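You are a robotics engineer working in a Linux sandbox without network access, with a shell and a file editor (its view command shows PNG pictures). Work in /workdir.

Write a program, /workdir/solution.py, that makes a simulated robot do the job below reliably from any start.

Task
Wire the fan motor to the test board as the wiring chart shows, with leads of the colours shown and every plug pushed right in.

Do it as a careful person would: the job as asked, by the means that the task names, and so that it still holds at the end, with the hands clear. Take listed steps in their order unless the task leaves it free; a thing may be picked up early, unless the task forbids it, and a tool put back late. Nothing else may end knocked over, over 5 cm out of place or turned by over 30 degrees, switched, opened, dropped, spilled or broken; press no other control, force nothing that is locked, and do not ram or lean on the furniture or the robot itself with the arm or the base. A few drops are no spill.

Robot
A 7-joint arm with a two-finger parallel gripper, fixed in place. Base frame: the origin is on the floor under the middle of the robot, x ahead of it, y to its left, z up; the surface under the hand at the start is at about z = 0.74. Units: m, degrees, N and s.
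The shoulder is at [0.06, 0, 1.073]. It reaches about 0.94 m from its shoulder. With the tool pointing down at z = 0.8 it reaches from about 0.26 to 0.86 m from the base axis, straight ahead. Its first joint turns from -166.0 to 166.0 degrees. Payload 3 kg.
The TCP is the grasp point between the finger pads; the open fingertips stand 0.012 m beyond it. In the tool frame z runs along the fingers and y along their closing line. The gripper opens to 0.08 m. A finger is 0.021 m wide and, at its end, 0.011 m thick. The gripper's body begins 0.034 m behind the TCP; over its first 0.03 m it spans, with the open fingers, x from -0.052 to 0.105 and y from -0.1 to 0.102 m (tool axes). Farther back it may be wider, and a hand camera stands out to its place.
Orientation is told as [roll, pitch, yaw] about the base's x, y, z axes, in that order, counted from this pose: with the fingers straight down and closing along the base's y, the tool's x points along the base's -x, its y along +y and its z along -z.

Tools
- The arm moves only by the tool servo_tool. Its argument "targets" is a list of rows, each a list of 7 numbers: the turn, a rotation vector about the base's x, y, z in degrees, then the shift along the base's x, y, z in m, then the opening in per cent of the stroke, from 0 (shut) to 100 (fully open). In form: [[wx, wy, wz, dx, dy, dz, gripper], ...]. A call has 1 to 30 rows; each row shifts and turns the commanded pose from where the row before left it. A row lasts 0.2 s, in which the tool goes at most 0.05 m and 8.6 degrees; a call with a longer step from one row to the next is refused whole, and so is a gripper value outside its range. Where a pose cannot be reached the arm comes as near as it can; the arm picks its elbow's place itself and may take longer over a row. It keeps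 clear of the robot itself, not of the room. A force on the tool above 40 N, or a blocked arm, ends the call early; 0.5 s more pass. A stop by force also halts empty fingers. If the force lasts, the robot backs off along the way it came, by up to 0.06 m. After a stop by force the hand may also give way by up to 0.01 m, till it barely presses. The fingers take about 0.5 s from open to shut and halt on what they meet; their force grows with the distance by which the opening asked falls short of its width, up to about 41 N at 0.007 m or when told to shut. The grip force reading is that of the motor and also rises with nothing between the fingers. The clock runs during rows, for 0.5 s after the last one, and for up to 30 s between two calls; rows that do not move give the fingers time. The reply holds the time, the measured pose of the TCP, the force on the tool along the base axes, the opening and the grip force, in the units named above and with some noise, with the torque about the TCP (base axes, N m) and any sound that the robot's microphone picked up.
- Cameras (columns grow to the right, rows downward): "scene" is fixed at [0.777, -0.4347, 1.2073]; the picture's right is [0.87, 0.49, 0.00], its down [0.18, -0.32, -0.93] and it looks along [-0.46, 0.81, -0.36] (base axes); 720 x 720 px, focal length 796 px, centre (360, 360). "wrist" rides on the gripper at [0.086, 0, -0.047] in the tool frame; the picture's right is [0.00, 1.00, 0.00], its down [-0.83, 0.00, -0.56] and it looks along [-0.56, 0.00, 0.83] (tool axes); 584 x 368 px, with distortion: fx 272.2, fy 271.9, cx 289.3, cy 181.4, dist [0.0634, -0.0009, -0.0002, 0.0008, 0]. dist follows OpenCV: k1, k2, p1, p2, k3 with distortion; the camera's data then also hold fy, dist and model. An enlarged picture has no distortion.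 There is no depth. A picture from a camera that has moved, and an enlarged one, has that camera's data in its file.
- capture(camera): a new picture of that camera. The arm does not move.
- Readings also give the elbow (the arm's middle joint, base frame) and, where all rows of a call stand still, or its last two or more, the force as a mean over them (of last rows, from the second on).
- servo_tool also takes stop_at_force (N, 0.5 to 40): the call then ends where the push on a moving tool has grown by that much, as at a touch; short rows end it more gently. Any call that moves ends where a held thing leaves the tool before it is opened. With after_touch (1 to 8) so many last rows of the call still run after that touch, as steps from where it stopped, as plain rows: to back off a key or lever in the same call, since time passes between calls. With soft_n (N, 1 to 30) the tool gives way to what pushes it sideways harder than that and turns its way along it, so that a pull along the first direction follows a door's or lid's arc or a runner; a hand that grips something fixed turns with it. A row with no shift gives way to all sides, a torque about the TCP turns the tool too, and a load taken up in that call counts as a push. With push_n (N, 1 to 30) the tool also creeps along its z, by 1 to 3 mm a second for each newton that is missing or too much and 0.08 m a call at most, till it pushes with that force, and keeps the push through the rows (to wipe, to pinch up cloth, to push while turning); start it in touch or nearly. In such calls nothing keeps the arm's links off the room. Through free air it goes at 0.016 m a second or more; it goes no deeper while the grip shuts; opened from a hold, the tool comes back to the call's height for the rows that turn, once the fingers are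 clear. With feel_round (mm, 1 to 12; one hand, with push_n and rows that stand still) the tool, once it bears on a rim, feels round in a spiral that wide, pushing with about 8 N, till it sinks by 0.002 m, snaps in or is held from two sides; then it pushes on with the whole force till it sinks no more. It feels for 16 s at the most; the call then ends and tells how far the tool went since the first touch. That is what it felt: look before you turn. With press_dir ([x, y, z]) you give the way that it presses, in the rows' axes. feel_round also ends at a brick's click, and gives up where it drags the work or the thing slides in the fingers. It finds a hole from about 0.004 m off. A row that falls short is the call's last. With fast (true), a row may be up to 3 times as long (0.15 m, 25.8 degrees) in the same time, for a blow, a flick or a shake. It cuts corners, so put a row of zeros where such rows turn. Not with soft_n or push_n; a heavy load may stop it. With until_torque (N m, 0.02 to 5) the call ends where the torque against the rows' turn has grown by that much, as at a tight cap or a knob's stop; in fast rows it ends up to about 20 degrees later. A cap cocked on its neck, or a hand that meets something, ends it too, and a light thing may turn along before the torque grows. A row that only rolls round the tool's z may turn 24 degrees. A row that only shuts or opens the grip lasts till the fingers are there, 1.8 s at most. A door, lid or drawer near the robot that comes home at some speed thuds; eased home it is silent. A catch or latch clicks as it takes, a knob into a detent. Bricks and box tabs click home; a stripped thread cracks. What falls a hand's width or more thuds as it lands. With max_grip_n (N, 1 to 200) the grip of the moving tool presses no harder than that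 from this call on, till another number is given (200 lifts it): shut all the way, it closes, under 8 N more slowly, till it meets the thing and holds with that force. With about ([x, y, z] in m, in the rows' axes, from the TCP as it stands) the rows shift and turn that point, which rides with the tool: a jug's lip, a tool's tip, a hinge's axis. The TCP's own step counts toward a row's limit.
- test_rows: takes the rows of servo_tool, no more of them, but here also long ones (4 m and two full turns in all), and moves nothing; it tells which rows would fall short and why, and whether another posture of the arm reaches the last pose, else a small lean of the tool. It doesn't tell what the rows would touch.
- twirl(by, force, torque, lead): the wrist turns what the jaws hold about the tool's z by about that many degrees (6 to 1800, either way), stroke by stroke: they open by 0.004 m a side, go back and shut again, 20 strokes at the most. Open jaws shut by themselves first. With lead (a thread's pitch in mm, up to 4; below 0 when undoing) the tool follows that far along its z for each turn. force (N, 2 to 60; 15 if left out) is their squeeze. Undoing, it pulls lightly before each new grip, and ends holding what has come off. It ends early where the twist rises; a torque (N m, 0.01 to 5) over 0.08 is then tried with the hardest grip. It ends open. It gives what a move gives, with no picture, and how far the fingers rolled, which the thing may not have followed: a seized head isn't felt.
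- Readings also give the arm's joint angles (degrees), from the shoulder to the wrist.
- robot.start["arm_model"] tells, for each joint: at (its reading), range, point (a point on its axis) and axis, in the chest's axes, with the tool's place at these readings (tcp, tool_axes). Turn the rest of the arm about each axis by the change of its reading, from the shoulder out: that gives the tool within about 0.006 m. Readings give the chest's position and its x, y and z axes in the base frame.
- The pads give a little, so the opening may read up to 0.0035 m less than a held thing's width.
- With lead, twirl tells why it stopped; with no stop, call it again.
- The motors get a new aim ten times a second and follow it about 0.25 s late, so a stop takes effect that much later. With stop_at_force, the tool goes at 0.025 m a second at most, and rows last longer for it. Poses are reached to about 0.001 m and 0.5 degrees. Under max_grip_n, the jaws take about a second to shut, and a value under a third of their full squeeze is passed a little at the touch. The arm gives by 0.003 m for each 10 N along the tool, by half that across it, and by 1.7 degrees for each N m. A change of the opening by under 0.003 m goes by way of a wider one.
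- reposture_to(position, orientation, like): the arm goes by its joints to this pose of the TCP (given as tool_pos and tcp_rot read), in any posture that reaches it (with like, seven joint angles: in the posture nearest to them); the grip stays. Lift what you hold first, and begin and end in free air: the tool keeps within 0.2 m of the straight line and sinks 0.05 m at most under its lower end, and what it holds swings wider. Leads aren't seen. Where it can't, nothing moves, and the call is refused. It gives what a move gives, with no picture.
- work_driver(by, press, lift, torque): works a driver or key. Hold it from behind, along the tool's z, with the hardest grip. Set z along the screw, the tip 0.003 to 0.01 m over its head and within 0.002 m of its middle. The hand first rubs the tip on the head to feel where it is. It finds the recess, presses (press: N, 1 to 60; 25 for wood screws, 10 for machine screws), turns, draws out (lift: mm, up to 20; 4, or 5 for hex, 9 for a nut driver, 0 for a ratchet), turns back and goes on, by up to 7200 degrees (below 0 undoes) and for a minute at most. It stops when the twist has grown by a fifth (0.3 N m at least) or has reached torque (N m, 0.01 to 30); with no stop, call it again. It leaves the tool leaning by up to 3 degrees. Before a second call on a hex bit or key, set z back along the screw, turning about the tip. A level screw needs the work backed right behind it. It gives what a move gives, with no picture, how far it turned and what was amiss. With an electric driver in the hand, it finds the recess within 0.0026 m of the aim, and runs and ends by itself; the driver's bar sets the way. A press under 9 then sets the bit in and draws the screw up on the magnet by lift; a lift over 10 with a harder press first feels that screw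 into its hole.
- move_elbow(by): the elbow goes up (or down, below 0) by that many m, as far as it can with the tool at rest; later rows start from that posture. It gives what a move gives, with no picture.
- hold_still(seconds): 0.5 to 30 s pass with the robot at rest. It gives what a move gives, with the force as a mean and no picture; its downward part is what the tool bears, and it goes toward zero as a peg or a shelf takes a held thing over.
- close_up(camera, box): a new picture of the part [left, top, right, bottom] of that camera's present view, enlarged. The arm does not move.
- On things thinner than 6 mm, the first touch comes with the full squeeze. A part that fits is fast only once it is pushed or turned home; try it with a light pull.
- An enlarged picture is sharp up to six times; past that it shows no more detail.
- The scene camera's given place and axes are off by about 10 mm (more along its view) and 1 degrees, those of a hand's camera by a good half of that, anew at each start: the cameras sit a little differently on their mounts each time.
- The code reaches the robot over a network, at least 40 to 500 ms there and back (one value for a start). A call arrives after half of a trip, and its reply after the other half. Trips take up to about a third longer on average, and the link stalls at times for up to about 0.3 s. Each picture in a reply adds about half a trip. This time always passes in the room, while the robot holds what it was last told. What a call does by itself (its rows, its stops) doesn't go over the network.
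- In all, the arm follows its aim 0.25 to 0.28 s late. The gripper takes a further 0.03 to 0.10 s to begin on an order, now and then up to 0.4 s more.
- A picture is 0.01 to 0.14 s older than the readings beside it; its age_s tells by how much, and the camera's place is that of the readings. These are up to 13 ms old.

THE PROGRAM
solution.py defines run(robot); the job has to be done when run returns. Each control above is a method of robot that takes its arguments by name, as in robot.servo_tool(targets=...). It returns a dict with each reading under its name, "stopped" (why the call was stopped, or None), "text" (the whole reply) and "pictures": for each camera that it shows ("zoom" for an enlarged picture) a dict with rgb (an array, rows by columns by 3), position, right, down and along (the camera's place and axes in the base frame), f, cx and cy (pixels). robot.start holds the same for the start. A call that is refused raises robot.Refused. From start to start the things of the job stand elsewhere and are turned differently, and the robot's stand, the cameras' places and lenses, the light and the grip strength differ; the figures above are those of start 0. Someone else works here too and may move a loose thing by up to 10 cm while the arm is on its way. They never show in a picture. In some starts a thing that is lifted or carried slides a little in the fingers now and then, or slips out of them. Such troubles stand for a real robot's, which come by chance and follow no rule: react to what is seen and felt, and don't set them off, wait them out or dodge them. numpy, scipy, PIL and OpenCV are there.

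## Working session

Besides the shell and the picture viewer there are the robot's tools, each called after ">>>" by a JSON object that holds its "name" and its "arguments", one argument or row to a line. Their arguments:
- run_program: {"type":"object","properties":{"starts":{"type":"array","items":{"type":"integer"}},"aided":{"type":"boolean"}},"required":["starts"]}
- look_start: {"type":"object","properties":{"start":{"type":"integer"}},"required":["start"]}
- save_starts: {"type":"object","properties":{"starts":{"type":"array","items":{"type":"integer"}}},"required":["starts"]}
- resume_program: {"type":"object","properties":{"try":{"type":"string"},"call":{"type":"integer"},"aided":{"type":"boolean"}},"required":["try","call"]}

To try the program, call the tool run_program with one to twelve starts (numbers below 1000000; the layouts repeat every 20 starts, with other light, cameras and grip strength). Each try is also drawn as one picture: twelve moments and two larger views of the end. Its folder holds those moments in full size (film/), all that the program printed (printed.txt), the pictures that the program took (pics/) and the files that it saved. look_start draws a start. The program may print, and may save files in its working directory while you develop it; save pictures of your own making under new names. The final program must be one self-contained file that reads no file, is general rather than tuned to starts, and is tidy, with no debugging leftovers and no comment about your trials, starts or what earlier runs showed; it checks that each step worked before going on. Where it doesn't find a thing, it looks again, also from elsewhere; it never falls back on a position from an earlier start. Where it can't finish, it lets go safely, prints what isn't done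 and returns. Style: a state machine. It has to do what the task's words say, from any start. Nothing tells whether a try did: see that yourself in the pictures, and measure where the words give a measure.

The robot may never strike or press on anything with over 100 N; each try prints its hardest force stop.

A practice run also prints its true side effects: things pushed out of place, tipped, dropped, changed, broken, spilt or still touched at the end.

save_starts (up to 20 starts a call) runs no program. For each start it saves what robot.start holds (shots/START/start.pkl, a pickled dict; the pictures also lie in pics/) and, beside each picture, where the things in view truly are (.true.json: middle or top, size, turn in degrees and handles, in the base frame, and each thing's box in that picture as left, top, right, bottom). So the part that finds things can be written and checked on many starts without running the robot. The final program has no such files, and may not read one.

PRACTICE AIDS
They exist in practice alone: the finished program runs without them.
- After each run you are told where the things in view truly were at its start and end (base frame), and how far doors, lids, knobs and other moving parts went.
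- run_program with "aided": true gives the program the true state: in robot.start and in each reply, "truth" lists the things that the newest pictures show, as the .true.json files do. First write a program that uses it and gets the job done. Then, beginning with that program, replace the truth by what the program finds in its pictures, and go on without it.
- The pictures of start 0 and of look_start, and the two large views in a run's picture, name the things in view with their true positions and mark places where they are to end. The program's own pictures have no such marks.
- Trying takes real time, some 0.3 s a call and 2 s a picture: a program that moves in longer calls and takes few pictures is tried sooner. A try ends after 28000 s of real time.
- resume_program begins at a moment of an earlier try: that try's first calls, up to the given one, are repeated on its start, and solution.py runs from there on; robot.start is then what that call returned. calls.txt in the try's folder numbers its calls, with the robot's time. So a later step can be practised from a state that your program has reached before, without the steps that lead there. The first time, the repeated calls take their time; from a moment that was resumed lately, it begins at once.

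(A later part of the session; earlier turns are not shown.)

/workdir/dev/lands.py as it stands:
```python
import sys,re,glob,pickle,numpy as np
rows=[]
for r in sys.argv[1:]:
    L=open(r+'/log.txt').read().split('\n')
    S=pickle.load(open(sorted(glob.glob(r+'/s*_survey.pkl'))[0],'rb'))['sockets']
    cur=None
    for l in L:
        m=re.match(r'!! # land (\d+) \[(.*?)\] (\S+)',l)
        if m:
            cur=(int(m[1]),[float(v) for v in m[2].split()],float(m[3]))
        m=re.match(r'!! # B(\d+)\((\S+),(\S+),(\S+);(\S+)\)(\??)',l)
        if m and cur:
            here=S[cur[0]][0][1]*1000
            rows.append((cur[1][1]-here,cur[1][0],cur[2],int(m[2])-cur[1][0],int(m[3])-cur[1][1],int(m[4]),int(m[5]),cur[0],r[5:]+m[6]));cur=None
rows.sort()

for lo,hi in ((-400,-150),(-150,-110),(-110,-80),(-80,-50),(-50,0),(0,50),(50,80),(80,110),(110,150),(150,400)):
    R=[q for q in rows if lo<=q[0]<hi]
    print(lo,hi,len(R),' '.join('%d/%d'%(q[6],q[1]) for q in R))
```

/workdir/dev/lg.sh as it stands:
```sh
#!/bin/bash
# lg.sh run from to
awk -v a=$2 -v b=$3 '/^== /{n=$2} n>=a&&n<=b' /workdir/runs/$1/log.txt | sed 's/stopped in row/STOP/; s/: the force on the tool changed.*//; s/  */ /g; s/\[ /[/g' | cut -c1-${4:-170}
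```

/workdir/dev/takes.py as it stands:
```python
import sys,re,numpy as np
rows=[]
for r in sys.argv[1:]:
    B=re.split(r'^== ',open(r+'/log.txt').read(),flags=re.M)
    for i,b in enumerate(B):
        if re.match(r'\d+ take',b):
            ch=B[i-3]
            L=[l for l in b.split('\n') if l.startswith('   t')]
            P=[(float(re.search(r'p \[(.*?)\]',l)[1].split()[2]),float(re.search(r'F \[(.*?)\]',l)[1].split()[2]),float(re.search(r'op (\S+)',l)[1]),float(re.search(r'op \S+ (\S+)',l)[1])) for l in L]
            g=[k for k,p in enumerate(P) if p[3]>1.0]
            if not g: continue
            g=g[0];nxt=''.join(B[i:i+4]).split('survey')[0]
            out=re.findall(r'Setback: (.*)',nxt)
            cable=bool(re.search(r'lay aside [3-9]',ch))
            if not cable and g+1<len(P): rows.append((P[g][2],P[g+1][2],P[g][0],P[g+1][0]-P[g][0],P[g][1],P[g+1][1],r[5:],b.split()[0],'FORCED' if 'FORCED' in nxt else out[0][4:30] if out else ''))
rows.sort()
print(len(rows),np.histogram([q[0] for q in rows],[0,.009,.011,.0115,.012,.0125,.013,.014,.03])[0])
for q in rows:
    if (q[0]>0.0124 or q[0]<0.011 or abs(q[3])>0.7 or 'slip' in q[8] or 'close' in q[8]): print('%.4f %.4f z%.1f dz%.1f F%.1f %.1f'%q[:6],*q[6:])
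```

```bash
cd /workdir && ls runs/020_start166 | grep -v pkl; ls runs | sed 's/_start.*//' | uniq -c; grep -c "heard pop" runs/0*/log.txt | grep -v ':0'; echo; grep -H "!! END" runs/0*/log.txt | sed 's/runs.//; s/.log.txt:!! END//' | cut -c1-230 | head -70
```

```text
calls.txt
film
film.png
joints.txt
log.txt
pics
printed.txt
solution.py
      1 002
      1 003
      1 004
      1 005
      4 006
     10 007
     12 008
      4 009
      2 010
     10 011
      2 012
      4 013
      4 014
      6 015
      1 016
      8 017
      6 018
      8 019
      8 020
runs/014_start126/log.txt:1
runs/014_start140/log.txt:1
runs/019_start149/log.txt:8
runs/019_start150/log.txt:1
runs/019_start151/log.txt:2
runs/020_start166/log.txt:2

011_start100 7 2r0.8(-0.8) 8b0.2(-0.1) 9y0.9(-0.6) 10y0.9(-0.9) 11b0.3(-0.8) 13y0.8(-1.2) 14y0.8(-0.8)
011_start101 14 1r0.9(0.1) 2r0.9(-0.8) 3r0.9(-1.0) 4r0.9(-1.1) 5r0.9(-1.0) 6r0.9(-0.7) 7r0.9(-0.7) 8b0.2(-0.1) 9y0.9(-0.7) 10y0.8(-0.9) 11b0.3(-4.2) 12r0.9(-0.6) 13y0.8(-0.2) 14y0.7(-0.6)
011_start102 12 2r0.9(-0.5) 3r0.9(-0.5) 4r0.9(-0.5) 5r0.9(-0.7) 6r0.9(-1.4) 7r0.9(-0.6) 8b0.3(-2.2) 9y0.9(-0.1) 10y0.8(-0.6) 11b0.3(-1.6) 13y0.9(-0.0) 14y0.7(0.5)
011_start103 14 1r0.0(0.0) 2r0.9(-0.2) 3r0.9(-0.3) 4r0.9(-0.5) 5r0.6(-1.4) 6r0.8(-0.4) 7r0.8(-0.6) 8b0.3(-2.2) 9y0.9(-0.1) 10y0.9(-0.2) 11b0.4(-0.4) 12r0.8(-0.5) 13y0.9(-0.2) 14y0.0(0.0)
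011_start104 12 1r0.9(0.1) 2r0.9(-0.7) 4r0.9(-0.3) 5r0.8(-0.5) 6r0.8(-0.4) 7r0.8(-0.5) 8b0.3(-1.4) 9y0.9(-0.5) 10y0.9(0.0) 12r0.9(-0.3) 13y0.9(-0.3) 14y0.8(-0.0)
011_start105 10 1r0.9(-0.1) 2r0.8(-1.0) 3r0.9(-0.8) 4r0.9(-1.0) 5r0.8(-1.2) 6r0.8(-0.8) 7r0.8(-0.9) 8b0.2(-1.6) 11b0.3(-1.3) 12r0.8(-0.7)
011_start106 14 1r0.0(0.0) 2r0.9(-0.3) 3r0.9(-0.3) 4r0.9(-0.3) 5r0.9(-0.2) 6r0.9(-0.1) 7r0.9(-0.2) 8b0.0(-2.1) 9y0.9(-1.0) 10y0.9(-0.5) 11b0.1(-0.4) 12r0.9(-0.2) 13y0.8(-0.1) 14y0.0(0.0)
011_start107 14 1r0.0(0.0) 2r0.9(-0.2) 3r0.9(-0.3) 4r0.9(-0.8) 5r0.9(-0.7) 6r0.9(-0.6) 7r0.9(0.3) 8b0.3(-1.9) 9y0.6(-0.9) 10y0.8(-3.5) 11b0.2(0.4) 12r0.8(-0.1) 13y0.8(-0.6) 14y0.7(-2.8)
011_start108 14 1r0.0(0.0) 2r0.9(-0.5) 3r0.9(-0.5) 4r0.9(-0.5) 5r0.9(-0.6) 6r0.9(-0.6) 7r0.9(-0.4) 8b0.3(-1.7) 9y0.9(-0.3) 10y0.9(-0.0) 11b0.3(-0.7) 12r0.9(-0.7) 13y0.8(-0.4) 14y0.0(0.0)
011_start109 12 1r0.9(0.4) 2r0.6(-0.2) 3r0.6(-0.2) 4r0.8(-1.3) 5r0.8(-0.2) 6r0.9(-0.9) 7r0.8(-1.1) 9y0.9(-0.7) 10y0.9(-0.8) 12r0.9(-1.1) 13y0.9(-1.2) 14y0.8(-1.4)
013_start120 14 1r0.0(0.0) 2r0.8(-0.6) 3r0.8(-0.7) 4r0.8(-0.8) 5r0.7(-1.1) 6r0.7(-0.9) 7r0.8(-0.5) 8b0.4(-1.9) 9y0.7(-0.9) 10y0.7(-0.6) 11b0.3(-1.0) 12r0.8(-1.1) 13y0.8(-0.5) 14y0.0(0.0)
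013_start121 14 1r0.0(0.0) 2r0.8(-0.6) 3r0.8(-0.6) 4r0.7(-0.6) 5r0.7(-0.6) 6r0.7(-0.7) 7r0.7(-0.8) 8b0.3(-2.3) 9y0.7(-0.5) 10y0.8(-0.1) 11b0.3(-2.5) 12r0.8(-0.7) 13y0.7(-0.7) 14y0.0(0.0)
013_start122 14 1r0.8(-0.5) 2r0.0(0.0) 3r0.8(-1.0) 4r0.8(-1.0) 5r0.7(-0.6) 6r0.7(-0.3) 7r0.6(-1.0) 8b0.0(0.0) 9y0.7(-0.1) 10y0.7(-0.2) 11b0.3(-1.1) 12r0.6(-0.7) 13y0.0(0.0) 14y0.5(-0.4)
013_start123 14 1r0.0(0.0) 2r0.8(-0.0) 3r0.8(-0.1) 4r0.8(-0.1) 5r0.7(-0.1) 6r0.7(-0.3) 7r0.7(-2.7) 8b0.5(-1.6) 9y0.7(-0.7) 10y0.7(-0.6) 11b0.4(-0.6) 12r0.8(-1.1) 13y0.7(-0.9) 14y0.0(0.0)
014_start124 14 1r0.8(-0.3) 2r0.7(-0.5) 3r0.8(-0.9) 4r0.8(-0.9) 5r0.7(-0.6) 6r0.7(-0.6) 7r0.8(-0.6) 8b0.2(-1.0) 9y0.7(-0.3) 10y0.8(-0.2) 11b0.5(-2.1) 12r0.6(-0.7) 13y0.5(-0.6) 14y0.5(0.1)
014_start125 14 1r0.0(0.0) 2r0.8(-0.5) 3r0.8(-0.6) 4r0.8(-0.6) 5r0.7(-0.8) 6r0.7(-0.7) 7r0.8(-0.7) 8b0.4(-2.3) 9y0.7(-0.6) 10y0.7(-0.3) 11b0.2(-2.4) 12r0.8(-1.2) 13y0.7(-1.0) 14y0.5(-1.1)
014_start126 14 1r0.0(0.0) 2r0.8(-0.5) 3r0.8(-0.8) 4r0.8(-1.0) 5r0.5(-1.2) 6r0.7(-1.4) 7r0.7(-0.8) 8b0.3(-2.0) 9y0.7(-0.8) 10y0.7(-0.9) 11b0.4(-0.3) 12r0.7(-0.9) 13y0.7(-0.9) 14y0.0(0.0)
014_start140 14 1r0.7(-0.8) 2r0.7(-1.0) 3r0.8(-1.4) 4r0.7(-1.4) 5r0.7(-1.8) 6r0.5(-1.9) 7r0.7(-1.4) 8b0.3(-1.0) 9y0.7(-0.6) 10y0.7(-0.4) 11b0.3(-0.6) 12r0.7(-1.0) 13y0.6(-0.8) 14y0.5(-0.4)
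015_start127 14 1r0.7(-0.4) 2r0.8(-1.4) 3r0.7(-1.1) 4r0.7(-0.9) 5r0.7(-0.5) 6r0.7(-0.5) 7r0.7(-0.2) 8b0.1(2.2) 9y0.7(0.6) 10y0.7(-0.3) 11b0.5(-1.5) 12r0.6(-0.6) 13y0.0(0.0) 14y0.6(-0.4)
015_start128 14 1r0.0(0.0) 2r0.8(-0.2) 3r0.8(-0.4) 4r0.8(-0.8) 5r0.7(-0.8) 6r0.7(-0.8) 7r0.8(-0.4) 8b0.4(-1.9) 9y0.8(-0.4) 10y0.7(0.2) 11b0.3(0.1) 12r0.8(-0.0) 13y0.8(0.1) 14y0.0(0.0)
015_start129 14 1r0.8(0.0) 2r0.7(-0.7) 3r0.8(-0.6) 4r0.7(-0.7) 5r0.7(-0.6) 6r0.7(-0.7) 7r0.8(-0.6) 8b0.3(-2.1) 9y0.7(-0.8) 10y0.7(-0.7) 11b0.3(-3.6) 12r0.7(-1.3) 13y0.5(-1.5) 14y0.5(-1.4)
015_start130 14 1r0.8(-0.9) 2r0.7(-1.4) 3r0.8(-1.5) 4r0.7(-1.5) 5r0.7(-1.4) 6r0.7(-1.3) 7r0.8(-1.0) 8b0.2(-2.3) 9y0.7(-0.5) 10y0.7(-0.9) 11b0.3(-2.4) 12r0.7(-1.1) 13y0.7(-1.3) 14y0.5(-0.9)
015_start131 14 1r0.8(0.2) 2r0.7(-0.4) 3r0.8(-0.3) 4r0.7(-0.2) 5r0.8(-0.6) 6r0.7(-0.5) 7r0.8(-0.6) 8b0.4(-1.3) 9y0.7(-0.7) 10y0.7(-0.5) 11b0.5(-0.6) 12r0.7(-0.7) 13y0.8(-0.6) 14y0.5(-0.4)
015_start132 14 1r0.7(-0.2) 2r0.8(-1.2) 3r0.8(-0.9) 4r0.8(-0.8) 5r0.8(-0.9) 6r0.7(-0.8) 7r0.8(-0.6) 8b-0.1(0.4) 9y0.7(-0.3) 10y0.7(-0.9) 11b0.3(-2.6) 12r0.7(-0.6) 13y0.5(-1.1) 14y0.5(-0.5)
016_start127 14 1r0.7(-0.1) 2r0.8(-0.3) 3r0.8(-2.4) 4r0.8(-1.1) 5r0.7(-1.4) 6r0.7(0.2) 7r0.8(-0.4) 8b0.4(-1.6) 9y0.7(0.0) 10y0.7(0.1) 11b0.4(-0.8) 12r0.8(-0.1) 13y0.7(0.3) 14y0.5(-0.8)
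017_start133 12 1r0.8(0.1) 2r0.8(-0.5) 3r0.8(-0.5) 4r0.7(-0.8) 5r0.8(-0.6) 6r0.7(-0.6) 7r0.8(-0.1) 8b0.2(-2.8) 10y0.7(-0.2) 11b0.3(-2.2) 12r0.8(-0.5) 13y0.8(-0.3)
017_start134 14 1r0.8(0.6) 2r0.5(-1.1) 3r0.8(-0.4) 4r0.8(0.1) 5r0.8(-0.0) 6r0.8(-0.2) 7r0.8(-0.5) 8b0.2(0.4) 9y0.7(-0.7) 10y0.8(-0.5) 11b0.5(-1.2) 12r0.6(-0.7) 13y0.5(-1.1) 14y0.6(-0.4)
017_start135 14 1r0.7(0.5) 2r0.7(-0.1) 3r0.7(-0.7) 4r0.7(-0.2) 5r0.7(-0.3) 6r0.7(-0.2) 7r0.8(-0.3) 8b0.3(-0.2) 9y0.7(0.1) 10y0.7(-0.0) 11b0.3(-1.9) 12r0.6(-0.3) 13y0.7(-0.1) 14y0.5(-0.2)
017_start136 14 1r0.7(0.2) 2r0.7(-1.3) 3r0.7(-0.7) 4r0.7(-0.4) 5r0.7(-0.9) 6r0.7(-0.4) 7r0.8(-0.7) 8b0.0(0.0) 9y0.7(-0.7) 10y0.7(-0.2) 11b0.4(-4.2) 12r0.6(-0.4) 13y0.0(0.0) 14y0.0(0.0)
017_start137 14 1r0.7(-0.2) 2r0.7(-0.9) 3r0.7(-1.1) 4r0.7(-0.8) 5r0.7(-0.6) 6r0.8(-0.5) 7r0.8(-0.6) 8b0.0(0.0) 9y0.7(-0.4) 10y0.7(-0.1) 11b0.3(-4.4) 12r0.6(-0.7) 13y0.6(-0.5) 14y0.0(0.0)
017_start138 14 1r0.8(-0.1) 2r0.8(-0.1) 3r0.8(-0.1) 4r0.8(-0.5) 5r0.7(-0.4) 6r0.7(-0.5) 7r0.8(-0.5) 8b0.3(-0.3) 9y0.7(-0.4) 10y0.8(-0.3) 11b0.5(-1.5) 12r0.7(-0.3) 13y0.6(-0.7) 14y0.5(-0.1)
017_start139 14 1r0.0(0.0) 2r0.8(-0.5) 3r0.8(-0.6) 4r0.7(-0.7) 5r0.7(-1.0) 6r0.7(-1.1) 7r0.8(-1.2) 8b0.3(-2.3) 9y0.7(-0.3) 10y0.7(-0.4) 11b0.3(-0.1) 12r0.8(-0.4) 13y0.7(-0.4) 14y0.0(0.0)
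017_start148 14 1r0.8(-0.1) 2r0.5(-0.7) 3r0.8(-0.5) 4r0.8(-0.7) 5r0.7(-0.4) 6r0.8(-0.4) 7r0.8(-0.3) 8b0.2(-0.6) 9y0.8(-0.5) 10y0.8(-0.6) 11b0.6(-0.6) 12r0.6(-0.4) 13y0.6(-0.8) 14y0.6(-0.4)
018_start141 14 1r0.0(0.0) 2r0.8(-0.3) 3r0.8(-0.5) 4r0.7(-0.5) 5r0.7(-0.1) 6r0.7(-0.2) 7r0.7(-0.3) 8b0.4(-2.1) 9y0.7(-0.2) 10y0.7(-0.3) 11b0.3(-1.9) 12r0.8(-0.5) 13y0.7(-0.3) 14y0.0(0.0)
018_start142 14 1r0.0(0.0) 2r0.8(-0.7) 3r0.8(-0.6) 4r0.8(-0.7) 5r0.7(-0.7) 6r0.7(-0.5) 7r0.8(-0.6) 8b0.2(-2.6) 9y0.7(-0.1) 10y0.7(-0.0) 11b0.3(-4.3) 12r0.7(-1.2) 13y0.6(-1.2) 14y0.4(-1.1)
018_start143 14 1r0.8(-0.1) 2r0.7(-1.0) 3r0.8(-0.4) 4r0.6(-0.8) 5r0.7(-0.6) 6r0.7(-0.1) 7r0.8(-0.2) 8b0.3(-0.1) 9y0.6(-0.0) 10y0.7(-0.1) 11b0.4(-0.8) 12r0.6(-0.5) 13y0.7(-0.5) 14y0.5(-0.2)
018_start153 14 1r0.0(0.0) 2r0.8(-0.7) 3r0.8(-0.7) 4r0.8(-0.9) 5r0.6(-1.8) 6r0.6(-1.1) 7r0.8(-0.6) 8b0.3(-1.7) 9y0.7(-0.7) 10y0.7(-0.3) 11b0.5(1.1) 12r0.8(-0.2) 13y0.8(-0.3) 14y0.5(0.0)
018_start155 14 1r0.6(0.3) 2r0.7(-0.8) 3r0.7(-0.6) 4r0.7(-0.7) 5r0.7(-0.4) 6r0.7(-0.4) 7r0.8(-0.5) 8b0.1(-1.9) 9y0.7(-0.4) 10y0.7(-0.6) 11b0.4(-1.2) 12r0.7(-0.4) 13y0.7(-0.2) 14y0.5(-0.4)
018_start157 14 1r0.0(0.0) 2r0.8(-0.3) 3r0.8(-0.3) 4r0.7(-0.4) 5r0.7(-0.3) 6r0.7(-0.2) 7r0.7(-0.4) 8b0.2(-0.5) 9y0.7(-0.4) 10y0.7(-0.2) 11b0.3(-0.8) 12r0.7(-0.8) 13y0.7(-1.2) 14y0.0(0.0)
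019_start144 14 1r0.8(-0.5) 2r0.7(-1.2) 3r0.8(-0.5) 4r0.7(-0.4) 5r0.7(-0.5) 6r0.7(-0.6) 7r0.8(-0.6) 8b0.2(-0.5) 9y0.7(-0.2) 10y0.7(0.0) 11b0.3(-4.1) 12r0.6(-0.4) 13y0.7(-0.2) 14y0.5(0.3)
019_start145 14 1r0.0(0.0) 2r0.8(-0.5) 3r0.8(-0.2) 4r0.7(-0.8) 5r0.7(-0.8) 6r0.7(-0.9) 7r0.8(-1.0) 8b0.3(-2.5) 9y0.7(-1.0) 10y0.7(-0.9) 11b0.2(-2.1) 12r0.7(-1.1) 13y0.8(-1.0) 14y0.5(-2.9)
019_start146 14 1r0.0(0.0) 2r0.7(-0.5) 3r0.8(-0.5) 4r0.8(-0.7) 5r0.7(-1.0) 6r0.7(-0.8) 7r0.7(-0.8) 8b0.3(-0.8) 9y0.7(-0.8) 10y0.7(-0.9) 11b0.3(0.1) 12r0.8(-1.0) 13y0.7(-0.4) 14y0.0(0.0)
019_start147 12 1r0.8(0.2) 2r0.8(-0.4) 3r0.8(-0.4) 4r0.8(-0.7) 5r0.8(-0.7) 6r0.8(-0.4) 7r0.8(-0.6) 8b0.4(-1.4) 9y0.8(-0.4) 11b0.5(-1.0) 12r0.7(-0.4) 14y0.6(-0.7)
019_start149 14 1r0.8(-0.6) 2r0.7(-1.5) 3r0.7(-0.9) 4r0.7(-0.7) 5r0.7(-0.6) 6r0.7(-0.2) 7r0.8(-0.5) 8b0.1(1.5) 9y0.7(0.3) 10y0.7(0.1) 11b0.4(-0.2) 12r0.6(0.0) 13y0.4(-0.3) 14y0.4(1.6)
019_start150 14 1r0.0(0.0) 2r0.7(0.4) 3r0.7(-0.4) 4r0.7(-0.2) 5r0.7(-0.4) 6r0.7(-0.4) 7r0.7(-0.1) 8b0.4(-1.7) 9y0.7(-0.2) 10y0.7(-0.1) 11b0.3(-1.1) 12r0.8(-0.4) 13y0.8(-0.1) 14y0.0(0.0)
019_start151 14 1r0.0(0.0) 2r0.8(-0.7) 3r0.8(-0.9) 4r0.7(-0.8) 5r0.7(-0.9) 6r0.7(-1.1) 7r0.8(-0.9) 8b0.4(-2.4) 9y0.7(-0.7) 10y0.7(-0.4) 11b0.3(-0.5) 12r0.7(-0.8) 13y0.8(-0.6) 14y0.6(-2.8)
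019_start152 14 1r0.8(-0.1) 2r0.8(-0.7) 3r0.7(-1.0) 4r0.7(-1.2) 5r0.7(-1.0) 6r0.7(-0.9) 7r0.8(-0.9) 8b0.3(-3.1) 9y0.7(-0.9) 10y0.7(-0.9) 11b0.2(-4.7) 12r0.7(-1.1) 13y0.7(-1.1) 14y0.5(-1.4)
020_start154 14 1r0.0(0.0) 2r0.8(-0.3) 3r0.8(-0.5) 4r0.8(-1.3) 5r0.5(-1.5) 6r0.6(-1.0) 7r0.7(-1.0) 8b0.4(-0.5) 9y0.7(-0.7) 10y0.7(-0.4) 11b0.5(0.6) 12r0.8(-0.9) 13y0.7(-0.7) 14y0.6(-3.5)
020_start156 14 1r0.8(-0.3) 2r0.8(-0.7) 3r0.7(-0.8) 4r0.7(-0.6) 5r0.7(-0.2) 6r0.7(-0.1) 7r0.8(-0.1) 8b0.3(-1.2) 9y0.7(-0.2) 10y0.7(-0.6) 11b0.4(-1.1) 12r0.7(-0.2) 13y0.7(-0.3) 14y0.5(-0.3)
020_start158 14 1r0.7(-0.0) 2r0.7(-1.1) 3r0.8(-0.9) 4r0.7(-1.2) 5r0.7(-1.0) 6r0.7(-0.7) 7r0.8(-0.7) 8b0.2(0.4) 9y0.7(-0.6) 10y0.7(-0.7) 11b0.4(-0.6) 12r0.6(-0.7) 13y0.7(-0.7) 14y0.4(-0.1)
020_start159 14 1r0.8(0.2) 2r0.7(-0.8) 3r0.8(-1.3) 4r0.8(-0.4) 5r0.7(-0.4) 6r0.8(-0.5) 7r0.8(-0.7) 8b0.4(0.5) 9y0.7(-0.7) 10y0.8(-0.6) 11b0.4(-1.5) 12r0.7(-0.6) 13y0.8(-0.4) 14y0.5(0.0)
020_start160 14 1r0.7(0.0) 2r0.8(-0.5) 3r0.8(-0.9) 4r0.7(-0.7) 5r0.7(-0.6) 6r0.8(-0.2) 7r0.8(-0.4) 8b0.3(0.6) 9y0.7(-0.4) 10y0.7(-0.5) 11b0.4(0.0) 12r0.7(-0.4) 13y0.7(-0.2) 14y0.4(0.1)
020_start166 12 1r0.8(0.4) 2r0.8(-0.3) 3r0.8(-0.2) 4r0.7(-0.4) 5r0.7(-0.3) 7r0.8(-0.1) 8b0.5(-0.6) 9y0.7(-0.4) 10y0.7(-0.1) 11b0.5(0.2) 13y0.7(-0.3) 14y0.6(-0.0)
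020_start167 14 1r0.7(0.5) 2r0.7(-0.7) 3r0.8(-0.7) 4r0.8(-0.2) 5r0.8(-0.1) 6r0.7(-0.2) 7r0.8(-0.4) 8b0.5(0.7) 9y0.7(-0.9) 10y0.8(-0.7) 11b0.5(-0.9) 12r0.7(-0.3) 13y0.5(-1.1) 14y0.5(-0.5)
020_start169 14 1r0.8(0.0) 2r0.4(-1.4) 3r0.0(0.0) 4r0.7(-0.6) 5r0.7(-0.6) 6r0.7(-0.6) 7r0.7(-0.5) 8b0.1(0.9) 9y0.6(-1.3) 10y0.7(-0.6) 11b0.5(-1.6) 12r0.6(-0.9) 13y0.0(0.0) 14y0.5(0.1)
```

```bash
cd /workdir && cat src/30_plugs.py; for d in dev/src_013 dev/src_014; do echo $d; grep -n "press_again" -r $d | head -5; done
```

```text
# ---------------------------------------------------------------- the plugs

class Plug:
    """A plug: nose is the middle of its body's front, and axis points along its pin."""

    def __init__(self, colour, nose, axis, score=1.0):
        self.colour, self.nose, self.axis, self.score = colour, nose, axis, score

    def at(self, along):
        return self.nose + np.multiply.outer(along, self.axis)

    @property
    def middle(self):
        return self.at(-BODY_LENGTH / 2)

    def hull(self):
        """Points that enclose the coloured part, with a margin."""
        side = unit(np.cross(UP, self.axis))
        ring = np.array([c * side + s * np.cross(self.axis, side) for c, s, _ in map(heading, range(0, 360, 45))])
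        return np.vstack([self.at(along) + radius * ring for along, radius in
                          ((0.0015, 0.0078), (-BODY_LENGTH - 0.001, 0.0078), (-TAIL_LENGTH, 0.003))])

    def is_gone(self, views, first, last):
        """Whether the views show more of the background than of the plug along a stretch of it."""
        side = unit(np.cross(UP, self.axis))
        points = self.at(np.linspace(first, last, 10))[:, None] + np.multiply.outer((-0.002, 0.0, 0.002), side)
        paints = np.array([view.paint_at(points) for view in views])
        return bareness(paints).sum() > paints[..., COLOURS.index(self.colour)].sum() + 6

    def apart_from(self, other):
        return np.linalg.norm(self.middle - other.middle)

    def turned(self, degrees):
        axis = Rotation.from_euler("z", degrees, degrees=True).apply(self.axis)
        return Plug(self.colour, self.middle + axis * BODY_LENGTH / 2, axis, self.score)

    def levelled(self):
        """The same plug, set flat on the bench if it is as good as flat."""
        if self.middle[2] > PLUG_RADIUS + 0.0015 or abs(self.axis[2]) > 0.1:
            return self
        axis = heading(bearing(self.axis))
        middle = self.middle * (1, 1, 0) + PLUG_RADIUS * UP
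        return Plug(self.colour, middle + axis * BODY_LENGTH / 2, axis, self.score)


def plug_outline(along, aside, slant=0.0):
    """One inside the coloured part of a plug and zero outside, seen at a slant to its axis."""
    bulge = slant * np.sqrt(np.maximum(PLUG_RADIUS ** 2 - aside ** 2, 0.0))
    radius = np.interp(along + bulge, [-TAIL_LENGTH, -BODY_LENGTH - 0.003, -BODY_LENGTH], [0.002, 0.004, 0.0066])
    return ramp(np.minimum(radius - np.abs(aside), bulge + 0.0005 - along), -0.001, 0.001)


def discount_tape(views):
    """Yellow stripes that are wider than a cable and run right across the bench are tape."""
    across = np.arange(-0.75, 0.2, 0.001)
    paint = sum(view.paint_at(np.dstack(np.meshgrid(np.linspace(-0.3, -0.02, 57), across, 0.0))) for view in views)
    tape = np.percentile(paint[..., 1] / np.maximum(paint[..., 3], 0.5), 40, axis=1) > 0.3
    tape = ndimage.binary_dilation(ndimage.binary_opening(tape, np.ones(8)), np.ones(7))
    for view in views:
        covered = np.interp(view.ground()[..., 1], across, tape, 0, 0) * view.paint[..., 1]
        view.paint -= covered[..., None] * np.float32([0, 1, 0, 0.65])


def bareness(paint):
    return (paint[..., 3] - paint[..., :3].sum(-1)).clip(0)


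@functools.cache
def plug_stencils(cell):
    """For each yaw: weights for a plug's colour, with bare bench on its left or its right, and for its pin."""
    offsets = np.dstack([*np.mgrid[-17:18, -17:18][::-1], np.zeros((35, 35))]).reshape(-1, 3) * cell
    yaws, colours, pins = np.repeat(np.arange(0, 360, 12), 2), [], []
    for yaw, side in zip(yaws, itertools.cycle((1, -1))):
        along, aside = offsets @ heading(yaw) - BODY_LENGTH / 2, offsets @ heading(yaw + 90)
        window = (np.abs(aside) < 0.011) & (along > -0.044) & (along < 0.007)
        inside = plug_outline(along, aside) * window
        outside = (window - inside) * np.where((along > 0) | (along < -0.03), 2.0, 1.0)
        outside *= np.where(side * aside > PLUG_RADIUS, 0.2, 1.0)
        pin = ramp(-np.abs(aside), -0.003, -0.001) * (along > 0.001) * (along < 0.014)
        colours.append((inside / inside.sum() - outside / outside.sum()) / 2)
        pins.append(pin / pin.sum())
    return yaws, np.float32(colours).T, np.float32(pins).T


def plug_guesses(views):
    """Rough poses where the pictures, laid flat at some height, show the outline of a plug."""
    cell, corner, cells = 0.002, np.array([-0.38, -0.72, 0.0]), (196, 450)
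    levels = (0.006, 0.014, 0.024, 0.035, 0.046, 0.057)
    yaws, outlines, pins = plug_stencils(cell)

    def laid_flat(layers, level):
        maps = [view.homography(corner + level * UP, heading(0) * cell, heading(90) * cell) for view in views]
        return np.array([cv2.warpPerspective(layer, h, cells, flags=cv2.INTER_LINEAR | cv2.WARP_INVERSE_MAP)
                         for layer, h in zip(layers, maps)])

    def patches(flat):
        padded = np.pad(flat, [(17, 17), (17, 17)] + [(0, 0)] * (flat.ndim - 2))
        return np.lib.stride_tricks.sliding_window_view(padded, (35, 35), (0, 1))

    scores, turns = np.zeros((2, len(levels), cells[1], cells[0], 3))
    for level, score, turn in zip(levels, scores, turns):
        paints = laid_flat([view.paint for view in views], level)
        shine = laid_flat([view.shine for view in views], level).sum(0)
        seen, bare = paints[..., :3].sum(0), bareness(paints).sum(0)[..., None]
        signed = (seen - bare) / (seen + bare + 0.7)
        thick = np.nonzero(cv2.GaussianBlur(signed, (0, 0), 1.5) > 0.1)
        fits = patches(signed)[thick].reshape(-1, 35 * 35) @ outlines
        fits += 0.5 * patches(shine / (shine + bare[..., 0] + 0.7))[thick[:2]].reshape(-1, 35 * 35) @ pins
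        score[thick], turn[thick] = fits.max(1), yaws[fits.argmax(1)]
    peaks = np.argwhere((scores > 0.4) & (scores == ndimage.maximum_filter(scores, (3, 5, 5, 1))))
    for peak in sorted(map(tuple, peaks), key=lambda peak: -scores[peak])[:30]:
        level, row, col, colour = peak
        middle, axis = corner + [col * cell, row * cell, levels[level]], heading(turns[peak])
        yield Plug(COLOURS[colour], middle + axis * BODY_LENGTH / 2, axis, scores[peak])


def pin_shown(views, plug):
    """How clearly the views show the shine of a plug's pin."""
    side = unit(np.cross(UP, plug.axis))
    points = plug.at(np.linspace(0.003, 0.013, 6))[:, None] + np.linspace(-0.002, 0.002, 5)[:, None] * side
    shine = sum(view.sample(view.shine, points).max(1).sum() for view in views)
    bare = sum(bareness(view.paint_at(points)).min(1).sum() for view in views)
    return shine / (shine + bare + 2.0)


def fit_plug(views, guess):
    """Move a plug till its outline matches in the nearest views; the score says how well."""
    along, aside = np.meshgrid(np.arange(-0.044, 0.009, 0.002), np.linspace(-0.01, 0.01, 17))
    index = COLOURS.index(guess.colour)
    views = [view for view in views if view.sample(view.clear, guess.at(along[0])).mean() > 0.6]
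    views = sorted(views, key=lambda view: np.linalg.norm(view.position - guess.middle))[:6]
    if len(views) < 2:
        return Plug(guess.colour, guess.nose, guess.axis, 0.0)

    def posed(values):
        axis = unit(heading(bearing(guess.axis) + values[3]) + np.tan(np.radians(values[4])) * UP)
        return Plug(guess.colour, guess.middle + values[:3] / 1000 + axis * BODY_LENGTH / 2, axis)

    def compare(plug):
        for view in views:
            ray = unit(plug.middle - view.position)
            side = np.cross(plug.axis, ray)
            paint = view.paint_at(plug.at(along) + aside[..., None] * unit(side))
            others = np.delete(paint[..., :3], index, -1) @ (1.0, index == 2)
            outline = plug_outline(along, aside, abs(plug.axis @ ray) / np.linalg.norm(side))
            yield paint[..., index], outline, np.maximum(paint[..., 3] - others, paint[..., index])

    def misfit(values):
        errors = [seen - outline + (1 - weight) * (0.7 * outline + 0.15)
                  for seen, outline, weight in compare(posed(values))]
        return np.r_[np.ravel(errors), values[4] / 8]

    def slopes(values):
        return np.column_stack([(misfit(values + step) - misfit(values - step)) / (2 * step.sum())
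                                for step in np.diag([0.5, 0.5, 0.7, 1.5, 2.0])])

    plug = posed(least_squares(misfit, np.zeros(5), slopes, x_scale=[1, 1, 1, 3, 3], ftol=1e-3, max_nfev=15).x)
    seen, outline, weight = map(np.array, zip(*compare(plug)))

    def filled(part):
        return ((seen + 0.05) * part).sum() / ((weight + 0.1) * part).sum()

    body = [filled((outline > 0.9) & (side * aside > 0.002) & (end * (along + 0.013) > 0) & (along > -0.026))
            for side in (1, -1) for end in (1, -1)]
    ahead = filled((outline == 0) & (along > 0.002) & (np.abs(np.abs(aside) - 0.004) < 0.0016))
    neck = filled((outline == 0) & (along < -0.032) & (np.abs(aside) < PLUG_RADIUS + 0.001))
    shape = min(*body, filled((outline > 0.9) & (along < -0.03)) + 0.2) - (ahead + neck) / 2
    plug.score = 0.7 * shape + 0.3 * pin_shown(views, plug)
    return plug


def find_plugs(views, seated, before, elusive):
    """The loose plugs in the views, beginning where they were before. What one explains cannot count for another."""
    views, plugs = [view.without(seated) for view in views], []
    for guesses, least, every_way in ((before, 0.7, ()), (None, 0.65, ()), (None, 0.45, elusive), (before, 0.3, ())):
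        for guess in plug_guesses(views) if guesses is None else guesses:
            body = sum(view.paint_at(guess.at(np.linspace(-0.022, -0.004, 7))).mean(0) for view in views)
            if body[COLOURS.index(guess.colour)] > max(0.5, bareness(body)):
                turns = range(0, 360, 30) if guess.colour in every_way else (0,)
                plug = max((fit_plug(views, guess.turned(turn)) for turn in turns), key=lambda fit: fit.score)
                if plug.score > least and plug.middle[2] > 0.0025:
                    plugs.append(plug.levelled())
                    views = [view.without([plug]) for view in views]
    return sorted(plugs, key=lambda plug: -plug.score)


dev/src_013
dev/src_014
dev/src_014/70_job.py:64:            return self.press_again if self.arm.popped else self.withdraw
dev/src_014/70_job.py:262:    def press_again(self):
```

```bash
cd /workdir && dev/lg.sh 020_start166 264 290 190 | grep -v "^== .* approach" | head -120; grep -E "^(26[4-9]|27[0-9]) " runs/020_start166/joints.txt | awk 'NR%3==0' | head -20
```

```text
== 264 choose t=2985 real=2792
 red [-204. -302. 6.] yaw -63 -> (6, 12) cost 2.19 gap 0.017 [0. -6. -63.] [-205.7 -299.1 17.2] entry [6. 1. 11.] plug in 0.0
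 t3003 p [-200.5 -296.4 103.7] aim-p [1. -1.6 1.3] [0.1 -5.7 -63.3] F [-0.1 0.7 -0.1] op 0.0795 0.2 
== 266 reach t=3003 real=2803
 t3004 p [-200.4 -296. 76.5] aim-p [1. -2. 1.5] [-0.1 -5.4 -63.2] F [0.3 -0.1 -0.3] op 0.0 28.4 
 t3007 p [-199.2 -297.8 27.7] aim-p [0.7 -2.2 1.7] [0. -5.4 -63.2] F [1.3 0.3 0.1] op 0.0 28.8 
 t3008 p [-206.6 -297.9 28.4] aim-p [1.2 -2.4 1.3] [0. -5.4 -63.2] F [-0.1 -0.5 -0.5] op 0.0 28.7 
 t3009 p [-206.7 -297.8 28.4] aim-p [1.3 -2.4 1.3] [0. -5.4 -63.2] F [-0.2 -0. 0.2] op 0.0167 0.0 
 t3011 p [-206.4 -298.1 24.3] aim-p [1.5 -2.7 0.4] [-0.1 -5.4 -63.2] F [-0.6 1.1 0.5] op 0.0167 0.1 STOP 4
 t3012 p [-206.6 -298.2 24.3] aim-p [1.6 -2.6 0.4] [-0.1 -5.3 -63.2] F [-0.4 -0.1 1.1] op 0.0167 0.0 STOP 2
!! Setback: the fingers did not get down round the lead.
 t3013 p [-207. -296. 24.] aim-p [0.4 -2.3 0.3] [0. -4.7 -63.7] F [-0.6 -1. 2.7] op 0.0171 0.2 
 t3016 p [-207.9 -295.7 59.4] aim-p [1.3 -2.5 0.6] [0. -4.7 -63.7] F [-0.1 0.2 -0.5] op 0.0169 0.0 
 t3017 p [-209.9 -293.6 59. ] aim-p [2. -2.1 0.4] [0.1 -4.2 -64.1] F [0.1 -0.9 0.1] op 0.0169 0.1 
 t3020 p [-208.9 -293.6 109.2] aim-p [1. -2.1 0.8] [0.1 -4.2 -64.1] F [0.1 0.8 0. ] op 0.0169 0.0 
== 267 survey t=3020 real=2814
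 r0.88(-218,-294,6;-41) r0.58(6,-424,30;-35)
== 268 choose t=3056 real=2843
 red [-219. -294. 6.] yaw -42 -> (6, 12) cost 2.16 gap 0.017 [0. -6. -42.] [-221.3 -291.6 17.2] entry [8. -3. 11.] plug in 0.0
 t3072 p [-216.3 -291.4 105. ] aim-p [2.9 -3.2 -0. ] [0.1 -5.5 -42.1] F [0. 1. -0.3] op 0.08 0.0 
== 270 reach t=3072 real=2851
 t3074 p [-216.1 -291.9 78. ] aim-p [2.6 -2.7 -0. ] [0.1 -5.6 -42.1] F [0.2 0.1 -0.5] op 0.0 28.2 
 t3077 p [-212.2 -295.1 28.3] aim-p [1.4 -2.2 -0.4] [0.1 -5.6 -42.1] F [0.4 0.4 0.5] op 0.0 28.0 
 t3078 p [-222.6 -290.4 28.2] aim-p [1.8 -2.7 -0.6] [0.1 -5.6 -42.1] F [1. 0.3 0.7] op 0.0 28.3 
 t3079 p [-222.7 -290.4 28.1] aim-p [1.9 -2.7 -0.5] [0.1 -5.6 -42.1] F [0.2 -0. 0.2] op 0.0168 0.0 
 t3081 p [-221.7 -291.4 24.5] aim-p [1.3 -2. 0.4] [-0. -5.6 -42.1] F [-0.6 -0.4 0.8] op 0.0168 0.1 STOP 4
 t3082 p [-222.8 -291.2 24.2] aim-p [2.3 -2.2 0.5] [0. -5.5 -42.1] F [-0.4 0.4 0.9] op 0.0168 0.3 STOP 2
!! Setback: the fingers did not get down round the lead.
 t3083 p [-225.2 -288.9 24.5] aim-p [2.5 -2.3 -0.3] [0.2 -5. -42.5] F [0.6 0.4 0.4] op 0.0168 0.1 
 t3085 p [-224.8 -289.2 60.2] aim-p [2. -2. -0.2] [0.1 -5. -42.5] F [0.4 0.1 -0.2] op 0.0168 0.1 
 t3086 p [-226.6 -287. 59.8] aim-p [1.8 -2.3 0.4] [0. -4.5 -42.9] F [0.6 1. -0.8] op 0.0168 0.1 
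 t3089 p [-226.1 -286.5 109.5] aim-p [1.3 -2.8 0.5] [0. -4.5 -42.9] F [-0.9 1.2 -0.6] op 0.0168 0.1 
== 271 survey t=3089 real=2862
 r0.86(-234,-292,6;-26) r0.57(6,-424,30;-36)
== 272 choose t=3126 real=2893
 red [-234. -293. 6.] yaw -26 -> (6, 12) cost 1.64 gap 0.017 [0. -6. -26.] [-237.8 -290.9 17.2] entry [8. -1. 11.] plug in 0.0
 t3146 p [-232.4 -289.1 105.9] aim-p [3. -2.6 -0.9] [0. -5.5 -26.7] F [0. 1.1 0.2] op 0.0798 0.1 
== 274 reach t=3146 real=2904
 t3148 p [-231.8 -288.8 78.3] aim-p [2.5 -2.9 -0.3] [-0.1 -5.5 -26.6] F [0. -0.1 -0.6] op 0.0 18.8 
 t3151 p [-229.4 -291.1 28.2] aim-p [2.5 -3.5 -0.6] [-0.1 -5.5 -26.6] F [0.1 -0.6 0.3] op 0.0 18.8 
 t3152 p [-238.4 -290.3 27.2] aim-p [2.1 -3.5 0.2] [-0.1 -5.6 -26.6] F [0.4 0.9 -0.9] op 0.0 19.0 
 t3153 p [-238.8 -290.5 27.3] aim-p [2.5 -3.3 0.1] [-0.1 -5.5 -26.6] F [0. -0.1 0.1] op 0.0169 0.2 
 t3155 p [-239.2 -290.4 24.3] aim-p [3.2 -3.5 0.4] [-0.1 -5.5 -26.6] F [-1.8 -0.2 4.1] op 0.0169 0.0 STOP 3
 t3156 p [-239. -290.4 24.3] aim-p [3. -3.5 0.4] [-0.1 -5.5 -26.6] F [-0.1 -0.1 -0.2] op 0.0169 0.1 STOP 2
!! Setback: the fingers did not get down round the lead.
 t3157 p [-241.2 -287.2 24.2] aim-p [2.2 -3.2 0.1] [-0.2 -5.1 -27.1] F [-0.5 -0.8 3.5] op 0.0171 0.2 
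 t3159 p [-242.4 -287. 59.2] aim-p [3.4 -3.4 0.8] [-0.1 -5. -27.1] F [0.4 0.4 1. ] op 0.017 0.1 
 t3160 p [-245.4 -283.9 59.3] aim-p [3. -3.1 -0.1] [-0.1 -4.5 -27.6] F [0.6 0.7 0. ] op 0.017 0.0 
 t3163 p [-245.5 -283.5 109.6] aim-p [3. -3.5 0.4] [-0.1 -4.5 -27.6] F [0.4 0.6 0.3] op 0.017 0.1 
== 275 survey t=3163 real=2913
 r0.79(-245,-295,6;-15) r0.59(7,-424,28;-36)
== 276 choose t=3200 real=2944
 red [-246. -295. 6.] yaw -15 -> (6, 12) cost 0.97 gap 0.020 [0. -6. -15.] [-248.8 -294.1 14. ] entry [8. 1. 14.] plug in 0.0
 t3219 p [-244.1 -289.2 104.3] aim-p [3.4 -3.9 0.7] [0.3 -5.6 -15.6] F [0. 0.4 -0.3] op 0.0798 0.1 
== 278 reach t=3219 real=2954
 t3220 p [-243.8 -289. 76.8] aim-p [3. -4.2 1.2] [0.2 -5.3 -15.6] F [0.3 0. -0.6] op 0.0001 29.1 
 t3223 p [-240.8 -294.5 28.8] aim-p [3.1 -2.8 0.3] [0.2 -5.3 -15.6] F [-0.6 0.6 0.4] op 0.0001 28.9 
 t3224 p [-250.5 -293.6 28.3] aim-p [3.3 -2.9 0. ] [0.2 -5.4 -15.6] F [-0.2 -0.5 0.4] op 0.0001 28.9 
 t3225 p [-250.4 -293.7 28.3] aim-p [3.3 -2.9 0. ] [0.2 -5.3 -15.6] F [-0.2 0.1 0.2] op 0.0202 0.0 
 t3227 p [-250.6 -294.2 24.3] aim-p [3.9 -2.5 0.5] [0.2 -5.3 -15.6] F [-0.8 0.1 0.3] op 0.0201 0.0 STOP 4
 t3228 p [-250.6 -294. 24.3] aim-p [3.8 -2.7 0.5] [0.2 -5.3 -15.6] F [-1.8 0.8 2.2] op 0.0201 0.1 STOP 2
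!! Setback: the fingers did not get down round the lead.
 t3229 p [-254.3 -290.5 24.3] aim-p [3.7 -3.5 0. ] [0.2 -4.8 -16.1] F [-0.2 -0.2 -0.3] op 0.0199 0.1 
 t3232 p [-254.4 -290.7 60.7] aim-p [3.8 -3.3 -0.7] [0.3 -4.8 -16.1] F [-0.6 -0.4 0.9] op 0.0199 0.0 
 t3233 p [-257.9 -287.8 61.4] aim-p [3.5 -3. -0.7] [0.4 -4.3 -16.6] F [-0.5 -0.4 0. ] op 0.0199 0.0 
 t3235 p [-257.9 -287.5 109.4] aim-p [3.5 -3.3 0.6] [0.4 -4.4 -16.6] F [-0.1 -0.1 -0.7] op 0.0199 0.0 
== 279 survey t=3235 real=2963
 r0.86(-253,-302,6;3) r0.59(7,-424,28;-34)
== 280 choose t=3272 real=2994
 red [-254. -303. 6.] yaw 4 -> (6, 12) cost 1.30 gap 0.024 [0. -6. 4.] [-257.2 -303.2 14. ] entry [4. 6. 14.] plug in 0.0
 t3292 p [-256.6 -292.5 104.9] aim-p [3.5 -4.4 0.1] [-0.1 -5.5 3.3] F [-0.6 0.3 0.1] op 0.0795 0.1 
== 282 reach t=3292 real=3006
 t3294 p [-256.4 -292.6 78.5] aim-p [3.3 -4.3 -0.5] [0.3 -5.5 3.3] F [0.4 0.1 -0.3] op 0.0 28.9 
 t3297 p [-253.2 -297.5 27.3] aim-p [3.4 -3.7 0.1] [0.3 -5.6 3.3] F [0.3 0.4 -0.7] op 0.0 28.5 
 t3298 p [-258.7 -303.7 27.2] aim-p [3.4 -3.3 0.9] [0.3 -5.6 3.3] F [-0.1 0.8 -0.1] op 0.0 28.5 
 t3299 p [-258.5 -303.6 27.2] aim-p [3.2 -3.4 0.9] [0.3 -5.6 3.3] F [0.1 0.1 -0. ] op 0.0239 0.1 
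 t3300 p [-258.2 -303.6 24.4] aim-p [3.3 -3.2 0.2] [0.2 -5.5 3.3] F [-0.4 -0.6 1.7] op 0.0239 0.1 STOP 4
 t3302 p [-258.3 -303.7 24.4] aim-p [3.3 -3.2 0.2] [0.2 -5.5 3.3] F [-1.8 0.4 3.1] op 0.0239 0.1 STOP 2
!! Setback: the fingers did not get down round the lead.
 t3303 p [-261.6 -300.6 24.4] aim-p [3.3 -3. 0. ] [0.5 -5.1 2.7] F [1.5 0.1 0.2] op 0.0239 0.0 
 t3305 p [-262.2 -300.6 59. ] aim-p [3.9 -3. 1. ] [0.5 -5.1 2.7] F [0.5 0.1 0.7] op 0.0239 0.1 
 t3306 p [-265.8 -297.9 58.3] aim-p [3.6 -2.8 0.7] [0.8 -4.7 2.2] F [0. 0. -0.2] op 0.0239 0.1 
 t3309 p [-265.6 -298.1 109.3] aim-p [3.4 -2.5 0.7] [0.8 -4.7 2.3] F [0.4 0.2 0.7] op 0.0239 0.0 
== 283 survey t=3309 real=3019
 r0.86(-259,-316,6;18) r0.61(7,-424,29;-33)
== 284 choose t=3346 real=3056
 red [-259. -316. 6.] yaw 19 -> (6, 12) cost 1.51 gap 0.024 [0. -6. 19.] [-262.3 -317.2 14. ] entry [6. 5. 14.] plug in 0.0
 t3365 p [-258.8 -309.1 102.7] aim-p [2.6 -2.8 2.3] [0.1 -5.5 18.2] F [-0.3 0.9 -0.1] op 0.08 0.2 
== 286 reach t=3365 real=3068
 t3367 p [-258.9 -309.4 76.4] aim-p [2.8 -2.5 1.6] [0.1 -5.3 18.2] F [0.3 0.5 -0.5] op 0.0 28.1 
 t3370 p [-256.3 -311.5 28. ] aim-p [2.9 -3. 1.5] [0.2 -5.3 18.2] F [-0.1 1.1 0. ] op 0.0 29.3 
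 t3371 p [-263.5 -317.4 28.3] aim-p [2.7 -3.2 1.2] [0.1 -5.4 18.2] F [0.4 0.1 0. ] op 0.0 28.6 
 t3372 p [-263.6 -317.7 28.3] aim-p [2.7 -2.9 1.2] [0.1 -5.4 18.2] F [0.3 0.3 -0.1] op 0.0237 0.1 
 t3374 p [-263.3 -317.7 24.2] aim-p [2.9 -2.7 0.1] [0.1 -5.3 18.2] F [-0.2 -1.6 0.7] op 0.0237 0.1 STOP 4
 t3375 p [-263.2 -317.8 24.2] aim-p [2.8 -2.6 0.1] [0.1 -5.3 18.2] F [0.7 1.1 0.5] op 0.0239 0.0 STOP 3
!! Setback: the fingers did not get down round the lead.
 t3376 p [-265.7 -315.2 24.4] aim-p [2.5 -2.6 -0.2] [0.1 -4.6 17.7] F [0.1 0.1 0.4] op 0.0239 0.1 
 t3378 p [-266.7 -314.3 59.8] aim-p [3.5 -3.5 0.2] [0.1 -4.6 17.7] F [-0.3 0.8 -0.8] op 0.0239 0.0 
 t3380 p [-269.9 -311.4 59.6] aim-p [3.2 -2.9 0.2] [0.2 -3.9 17.2] F [0.1 0.2 0.8] op 0.0239 0.1 
 t3383 p [-269.9 -311. 110.3] aim-p [3.1 -3.3 -0.3] [0.2 -3.9 17.2] F [0.4 0.1 0.6] op 0.0239 0.0 
== 287 survey t=3383 real=3082
!! UNWIND [16. 13. 56. 128. -2. 62. 29.] [85. -33. -7. 145. -12. 58. 40.]
 r0.86(-258,-329,6;28) r0.63(7,-423,28;-34)
== 288 choose t=3428 real=3123
 red [-259. -329. 6.] yaw 28 -> (6, 12) cost 1.30 gap 0.024 [0. -6. 28.] [-261.9 -330.7 14. ] entry [5. 6. 14.] plug in 0.0
 t3444 p [-260.7 -322.1 105.9] aim-p [4. -2.5 -0.9] [0.3 -5.4 27.6] F [-0.4 0.7 -0.2] op 0.0797 0.0 
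== 290 reach t=3444 real=3133
 t3446 p [-260. -321.6 78.7] aim-p [3.3 -2.9 -0.7] [0.4 -5.4 27.6] F [0.3 0.4 -0.4] op 0.0 20.9 
 t3449 p [-256.4 -324.1 28.3] aim-p [3. -3.4 -1.1] [0.4 -5.4 27.6] F [-0.3 -0. 2.1] op 0.0 20.8 
 t3450 p [-263.9 -330.8 28.4] aim-p [3.8 -4. -1.5] [0.4 -5.4 27.6] F [0.8 0. -0.2] op 0.0 21.0 
 t3452 p [-263.7 -330.8 28.3] aim-p [3.5 -4. -1.4] [0.4 -5.4 27.6] F [-0. -0.2 -0.1] op 0.0242 0.1 
 t3453 p [-263. -330.8 24.4] aim-p [3.1 -4. 0.4] [0.4 -5.4 27.6] F [-0.1 0.6 0.7] op 0.0238 0.0 STOP 4
 t3454 p [-263. -330.8 24.3] aim-p [3.1 -4. 0.4] [0.4 -5.4 27.6] F [-0.6 0.3 1.4] op 0.0238 0.0 STOP 3
!! Setback: the fingers did not get down round the lead.
 t3455 p [-266.2 -327.9 25.3] aim-p [3.2 -2.9 -1. ] [0.5 -5.1 27.6] F [1.6 0.1 5.2] op 0.0243 0.0 
 t3458 p [-266.7 -326.7 59.1] aim-p [3.7 -4.1 0.9] [0.8 -5.1 27.6] F [0.4 -0.4 -0.5] op 0.0239 0.0 
 t3459 p [-269.6 -323.1 57.9] aim-p [2.9 -3.6 1.2] [1.2 -4.8 27.5] F [-0.2 0.1 0.3] op 0.0239 0.0 
 t3462 p [-269.9 -323.1 108.8] aim-p [3.3 -3.5 1.2] [1.2 -4.8 27.5] F [0.3 0. 0.8] op 0.0239 0.1 
266 [-199. -298.   28.] [ 24.  23.   0. 145. -26.   9.  69.]
266 [-206. -298.   24.] [ 24.  23.  -1. 146. -27.   8.  69.]
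266 [-208. -296.   59.] [ 20.  17.   5. 148. -22.  13.  65.]
267 [ -89. -598.  193.] [  1.  42.  11.  75. -16.  76. -29.]
267 [-215. -267.  197.] [ 10.   2.  22. 135.  -5.  62.  -9.]
267 [-89.  61. 192.] [ 34.  28.  35. 106. -11.  65.  30.]
267 [-215. -158.  195.] [ 15.   0.  31. 138.   0.  62.   1.]
267 [ -90. -488.  192.] [  3.  31.  15.  94. -15.  69. -20.]
270 [-216. -292.   78.] [ 14.  12.  11. 152. -22.  12.  42.]
270 [-223. -290.   28.] [ 22.  22.   0. 150. -30.   4.  50.]
270 [-225. -289.   25.] [ 22.  22.   1. 150. -30.   4.  50.]
270 [-226. -286.  110.] [ 10.   5.  16. 154. -11.  17.  35.]
271 [-216. -378.  196.] [  5.   7.  16. 129. -11.  63. -18.]
271 [-90. -48. 191.] [ 26.  21.  32. 113.  -9.  63.  18.]
271 [-216.  -47.  197.] [ 23.   3.  36. 135.   4.  62.  12.]
271 [ -89. -376.  192.] [  8.  24.  19. 106. -13.  66. -12.]
273 [-232. -289.  106.] [  7.   5.  19. 156. -10.  14.  17.]
274 [-238. -290.   27.] [ 21.  21.   0. 153. -29.   1.  32.]
274 [-239. -290.   24.] [ 22.  22.  -0. 152. -29.   1.  32.]
274 [-245. -284.   59.] [ 14.  14.   9. 156. -23.   7.  28.]
```

```bash
cd /workdir && python3 dev/takes.py runs/020* | tail -30; python3 dev/lands.py runs/020* | tail -20
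```

```text
130 [ 0  5 81 38  2  0  3  1]
0.0101 0.0243 z21.1 dz1.5 F6.5 1.4 020_start166 156 fingers did not close on w
0.0105 0.0101 z20.1 dz-0.1 F3.0 6.6 020_start166 177 fingers did not close on w
0.0109 0.0108 z13.6 dz0.0 F0.2 -0.3 020_start160 75 
0.0109 0.0108 z14.9 dz0.0 F0.0 0.4 020_start169 103 
0.0109 0.0114 z13.6 dz0.0 F0.1 0.1 020_start160 134 
0.0112 0.0112 z14.2 dz0.0 F-0.1 0.1 020_start158 37 plug slipped from the fing
0.0133 0.0179 z17.6 dz-0.9 F0.2 0.3 020_start159 108 fingers did not close on w
0.0134 0.0174 z19.0 dz0.2 F5.1 1.8 020_start159 103 fingers did not close on w
0.0138 0.0175 z17.3 dz0.1 F0.7 0.1 020_start166 151 fingers did not close on w
0.0142 0.0173 z17.1 dz0.1 F0.5 0.4 020_start166 146 fingers did not close on w
-400 -150 4 -59/-126 -10/-86 -47/-114 -37/-114
-150 -110 20 -15/-116 -25/-126 -14/-92 -19/-114 -12/-122 -51/-134 -57/-136 -20/-130 -15/-138 -20/-140 -67/-146 -103/-124 -34/-140 -49/-130 -32/-142 -14/-142 -46/-156 -18/-106 -3/-96 -14/-158
-110 -80 6 -9/-112 -43/-172 -11/-172 -14/-150 -90/-142 -22/-160
-80 -50 0 
-50 0 0 
0 50 0 
50 80 3 8/-140 8/-140 10/-136
80 110 0 
110 150 21 22/-166 85/-138 19/-106 154/-110 56/-138 33/-142 173/-122 31/-142 46/-142 46/-142 4/-112 50/-134 29/-136 5/-136 58/-134 60/-134 15/-134 27/-134 34/-128 22/-126 12/-120
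150 400 2 0/-110 17/-108
```

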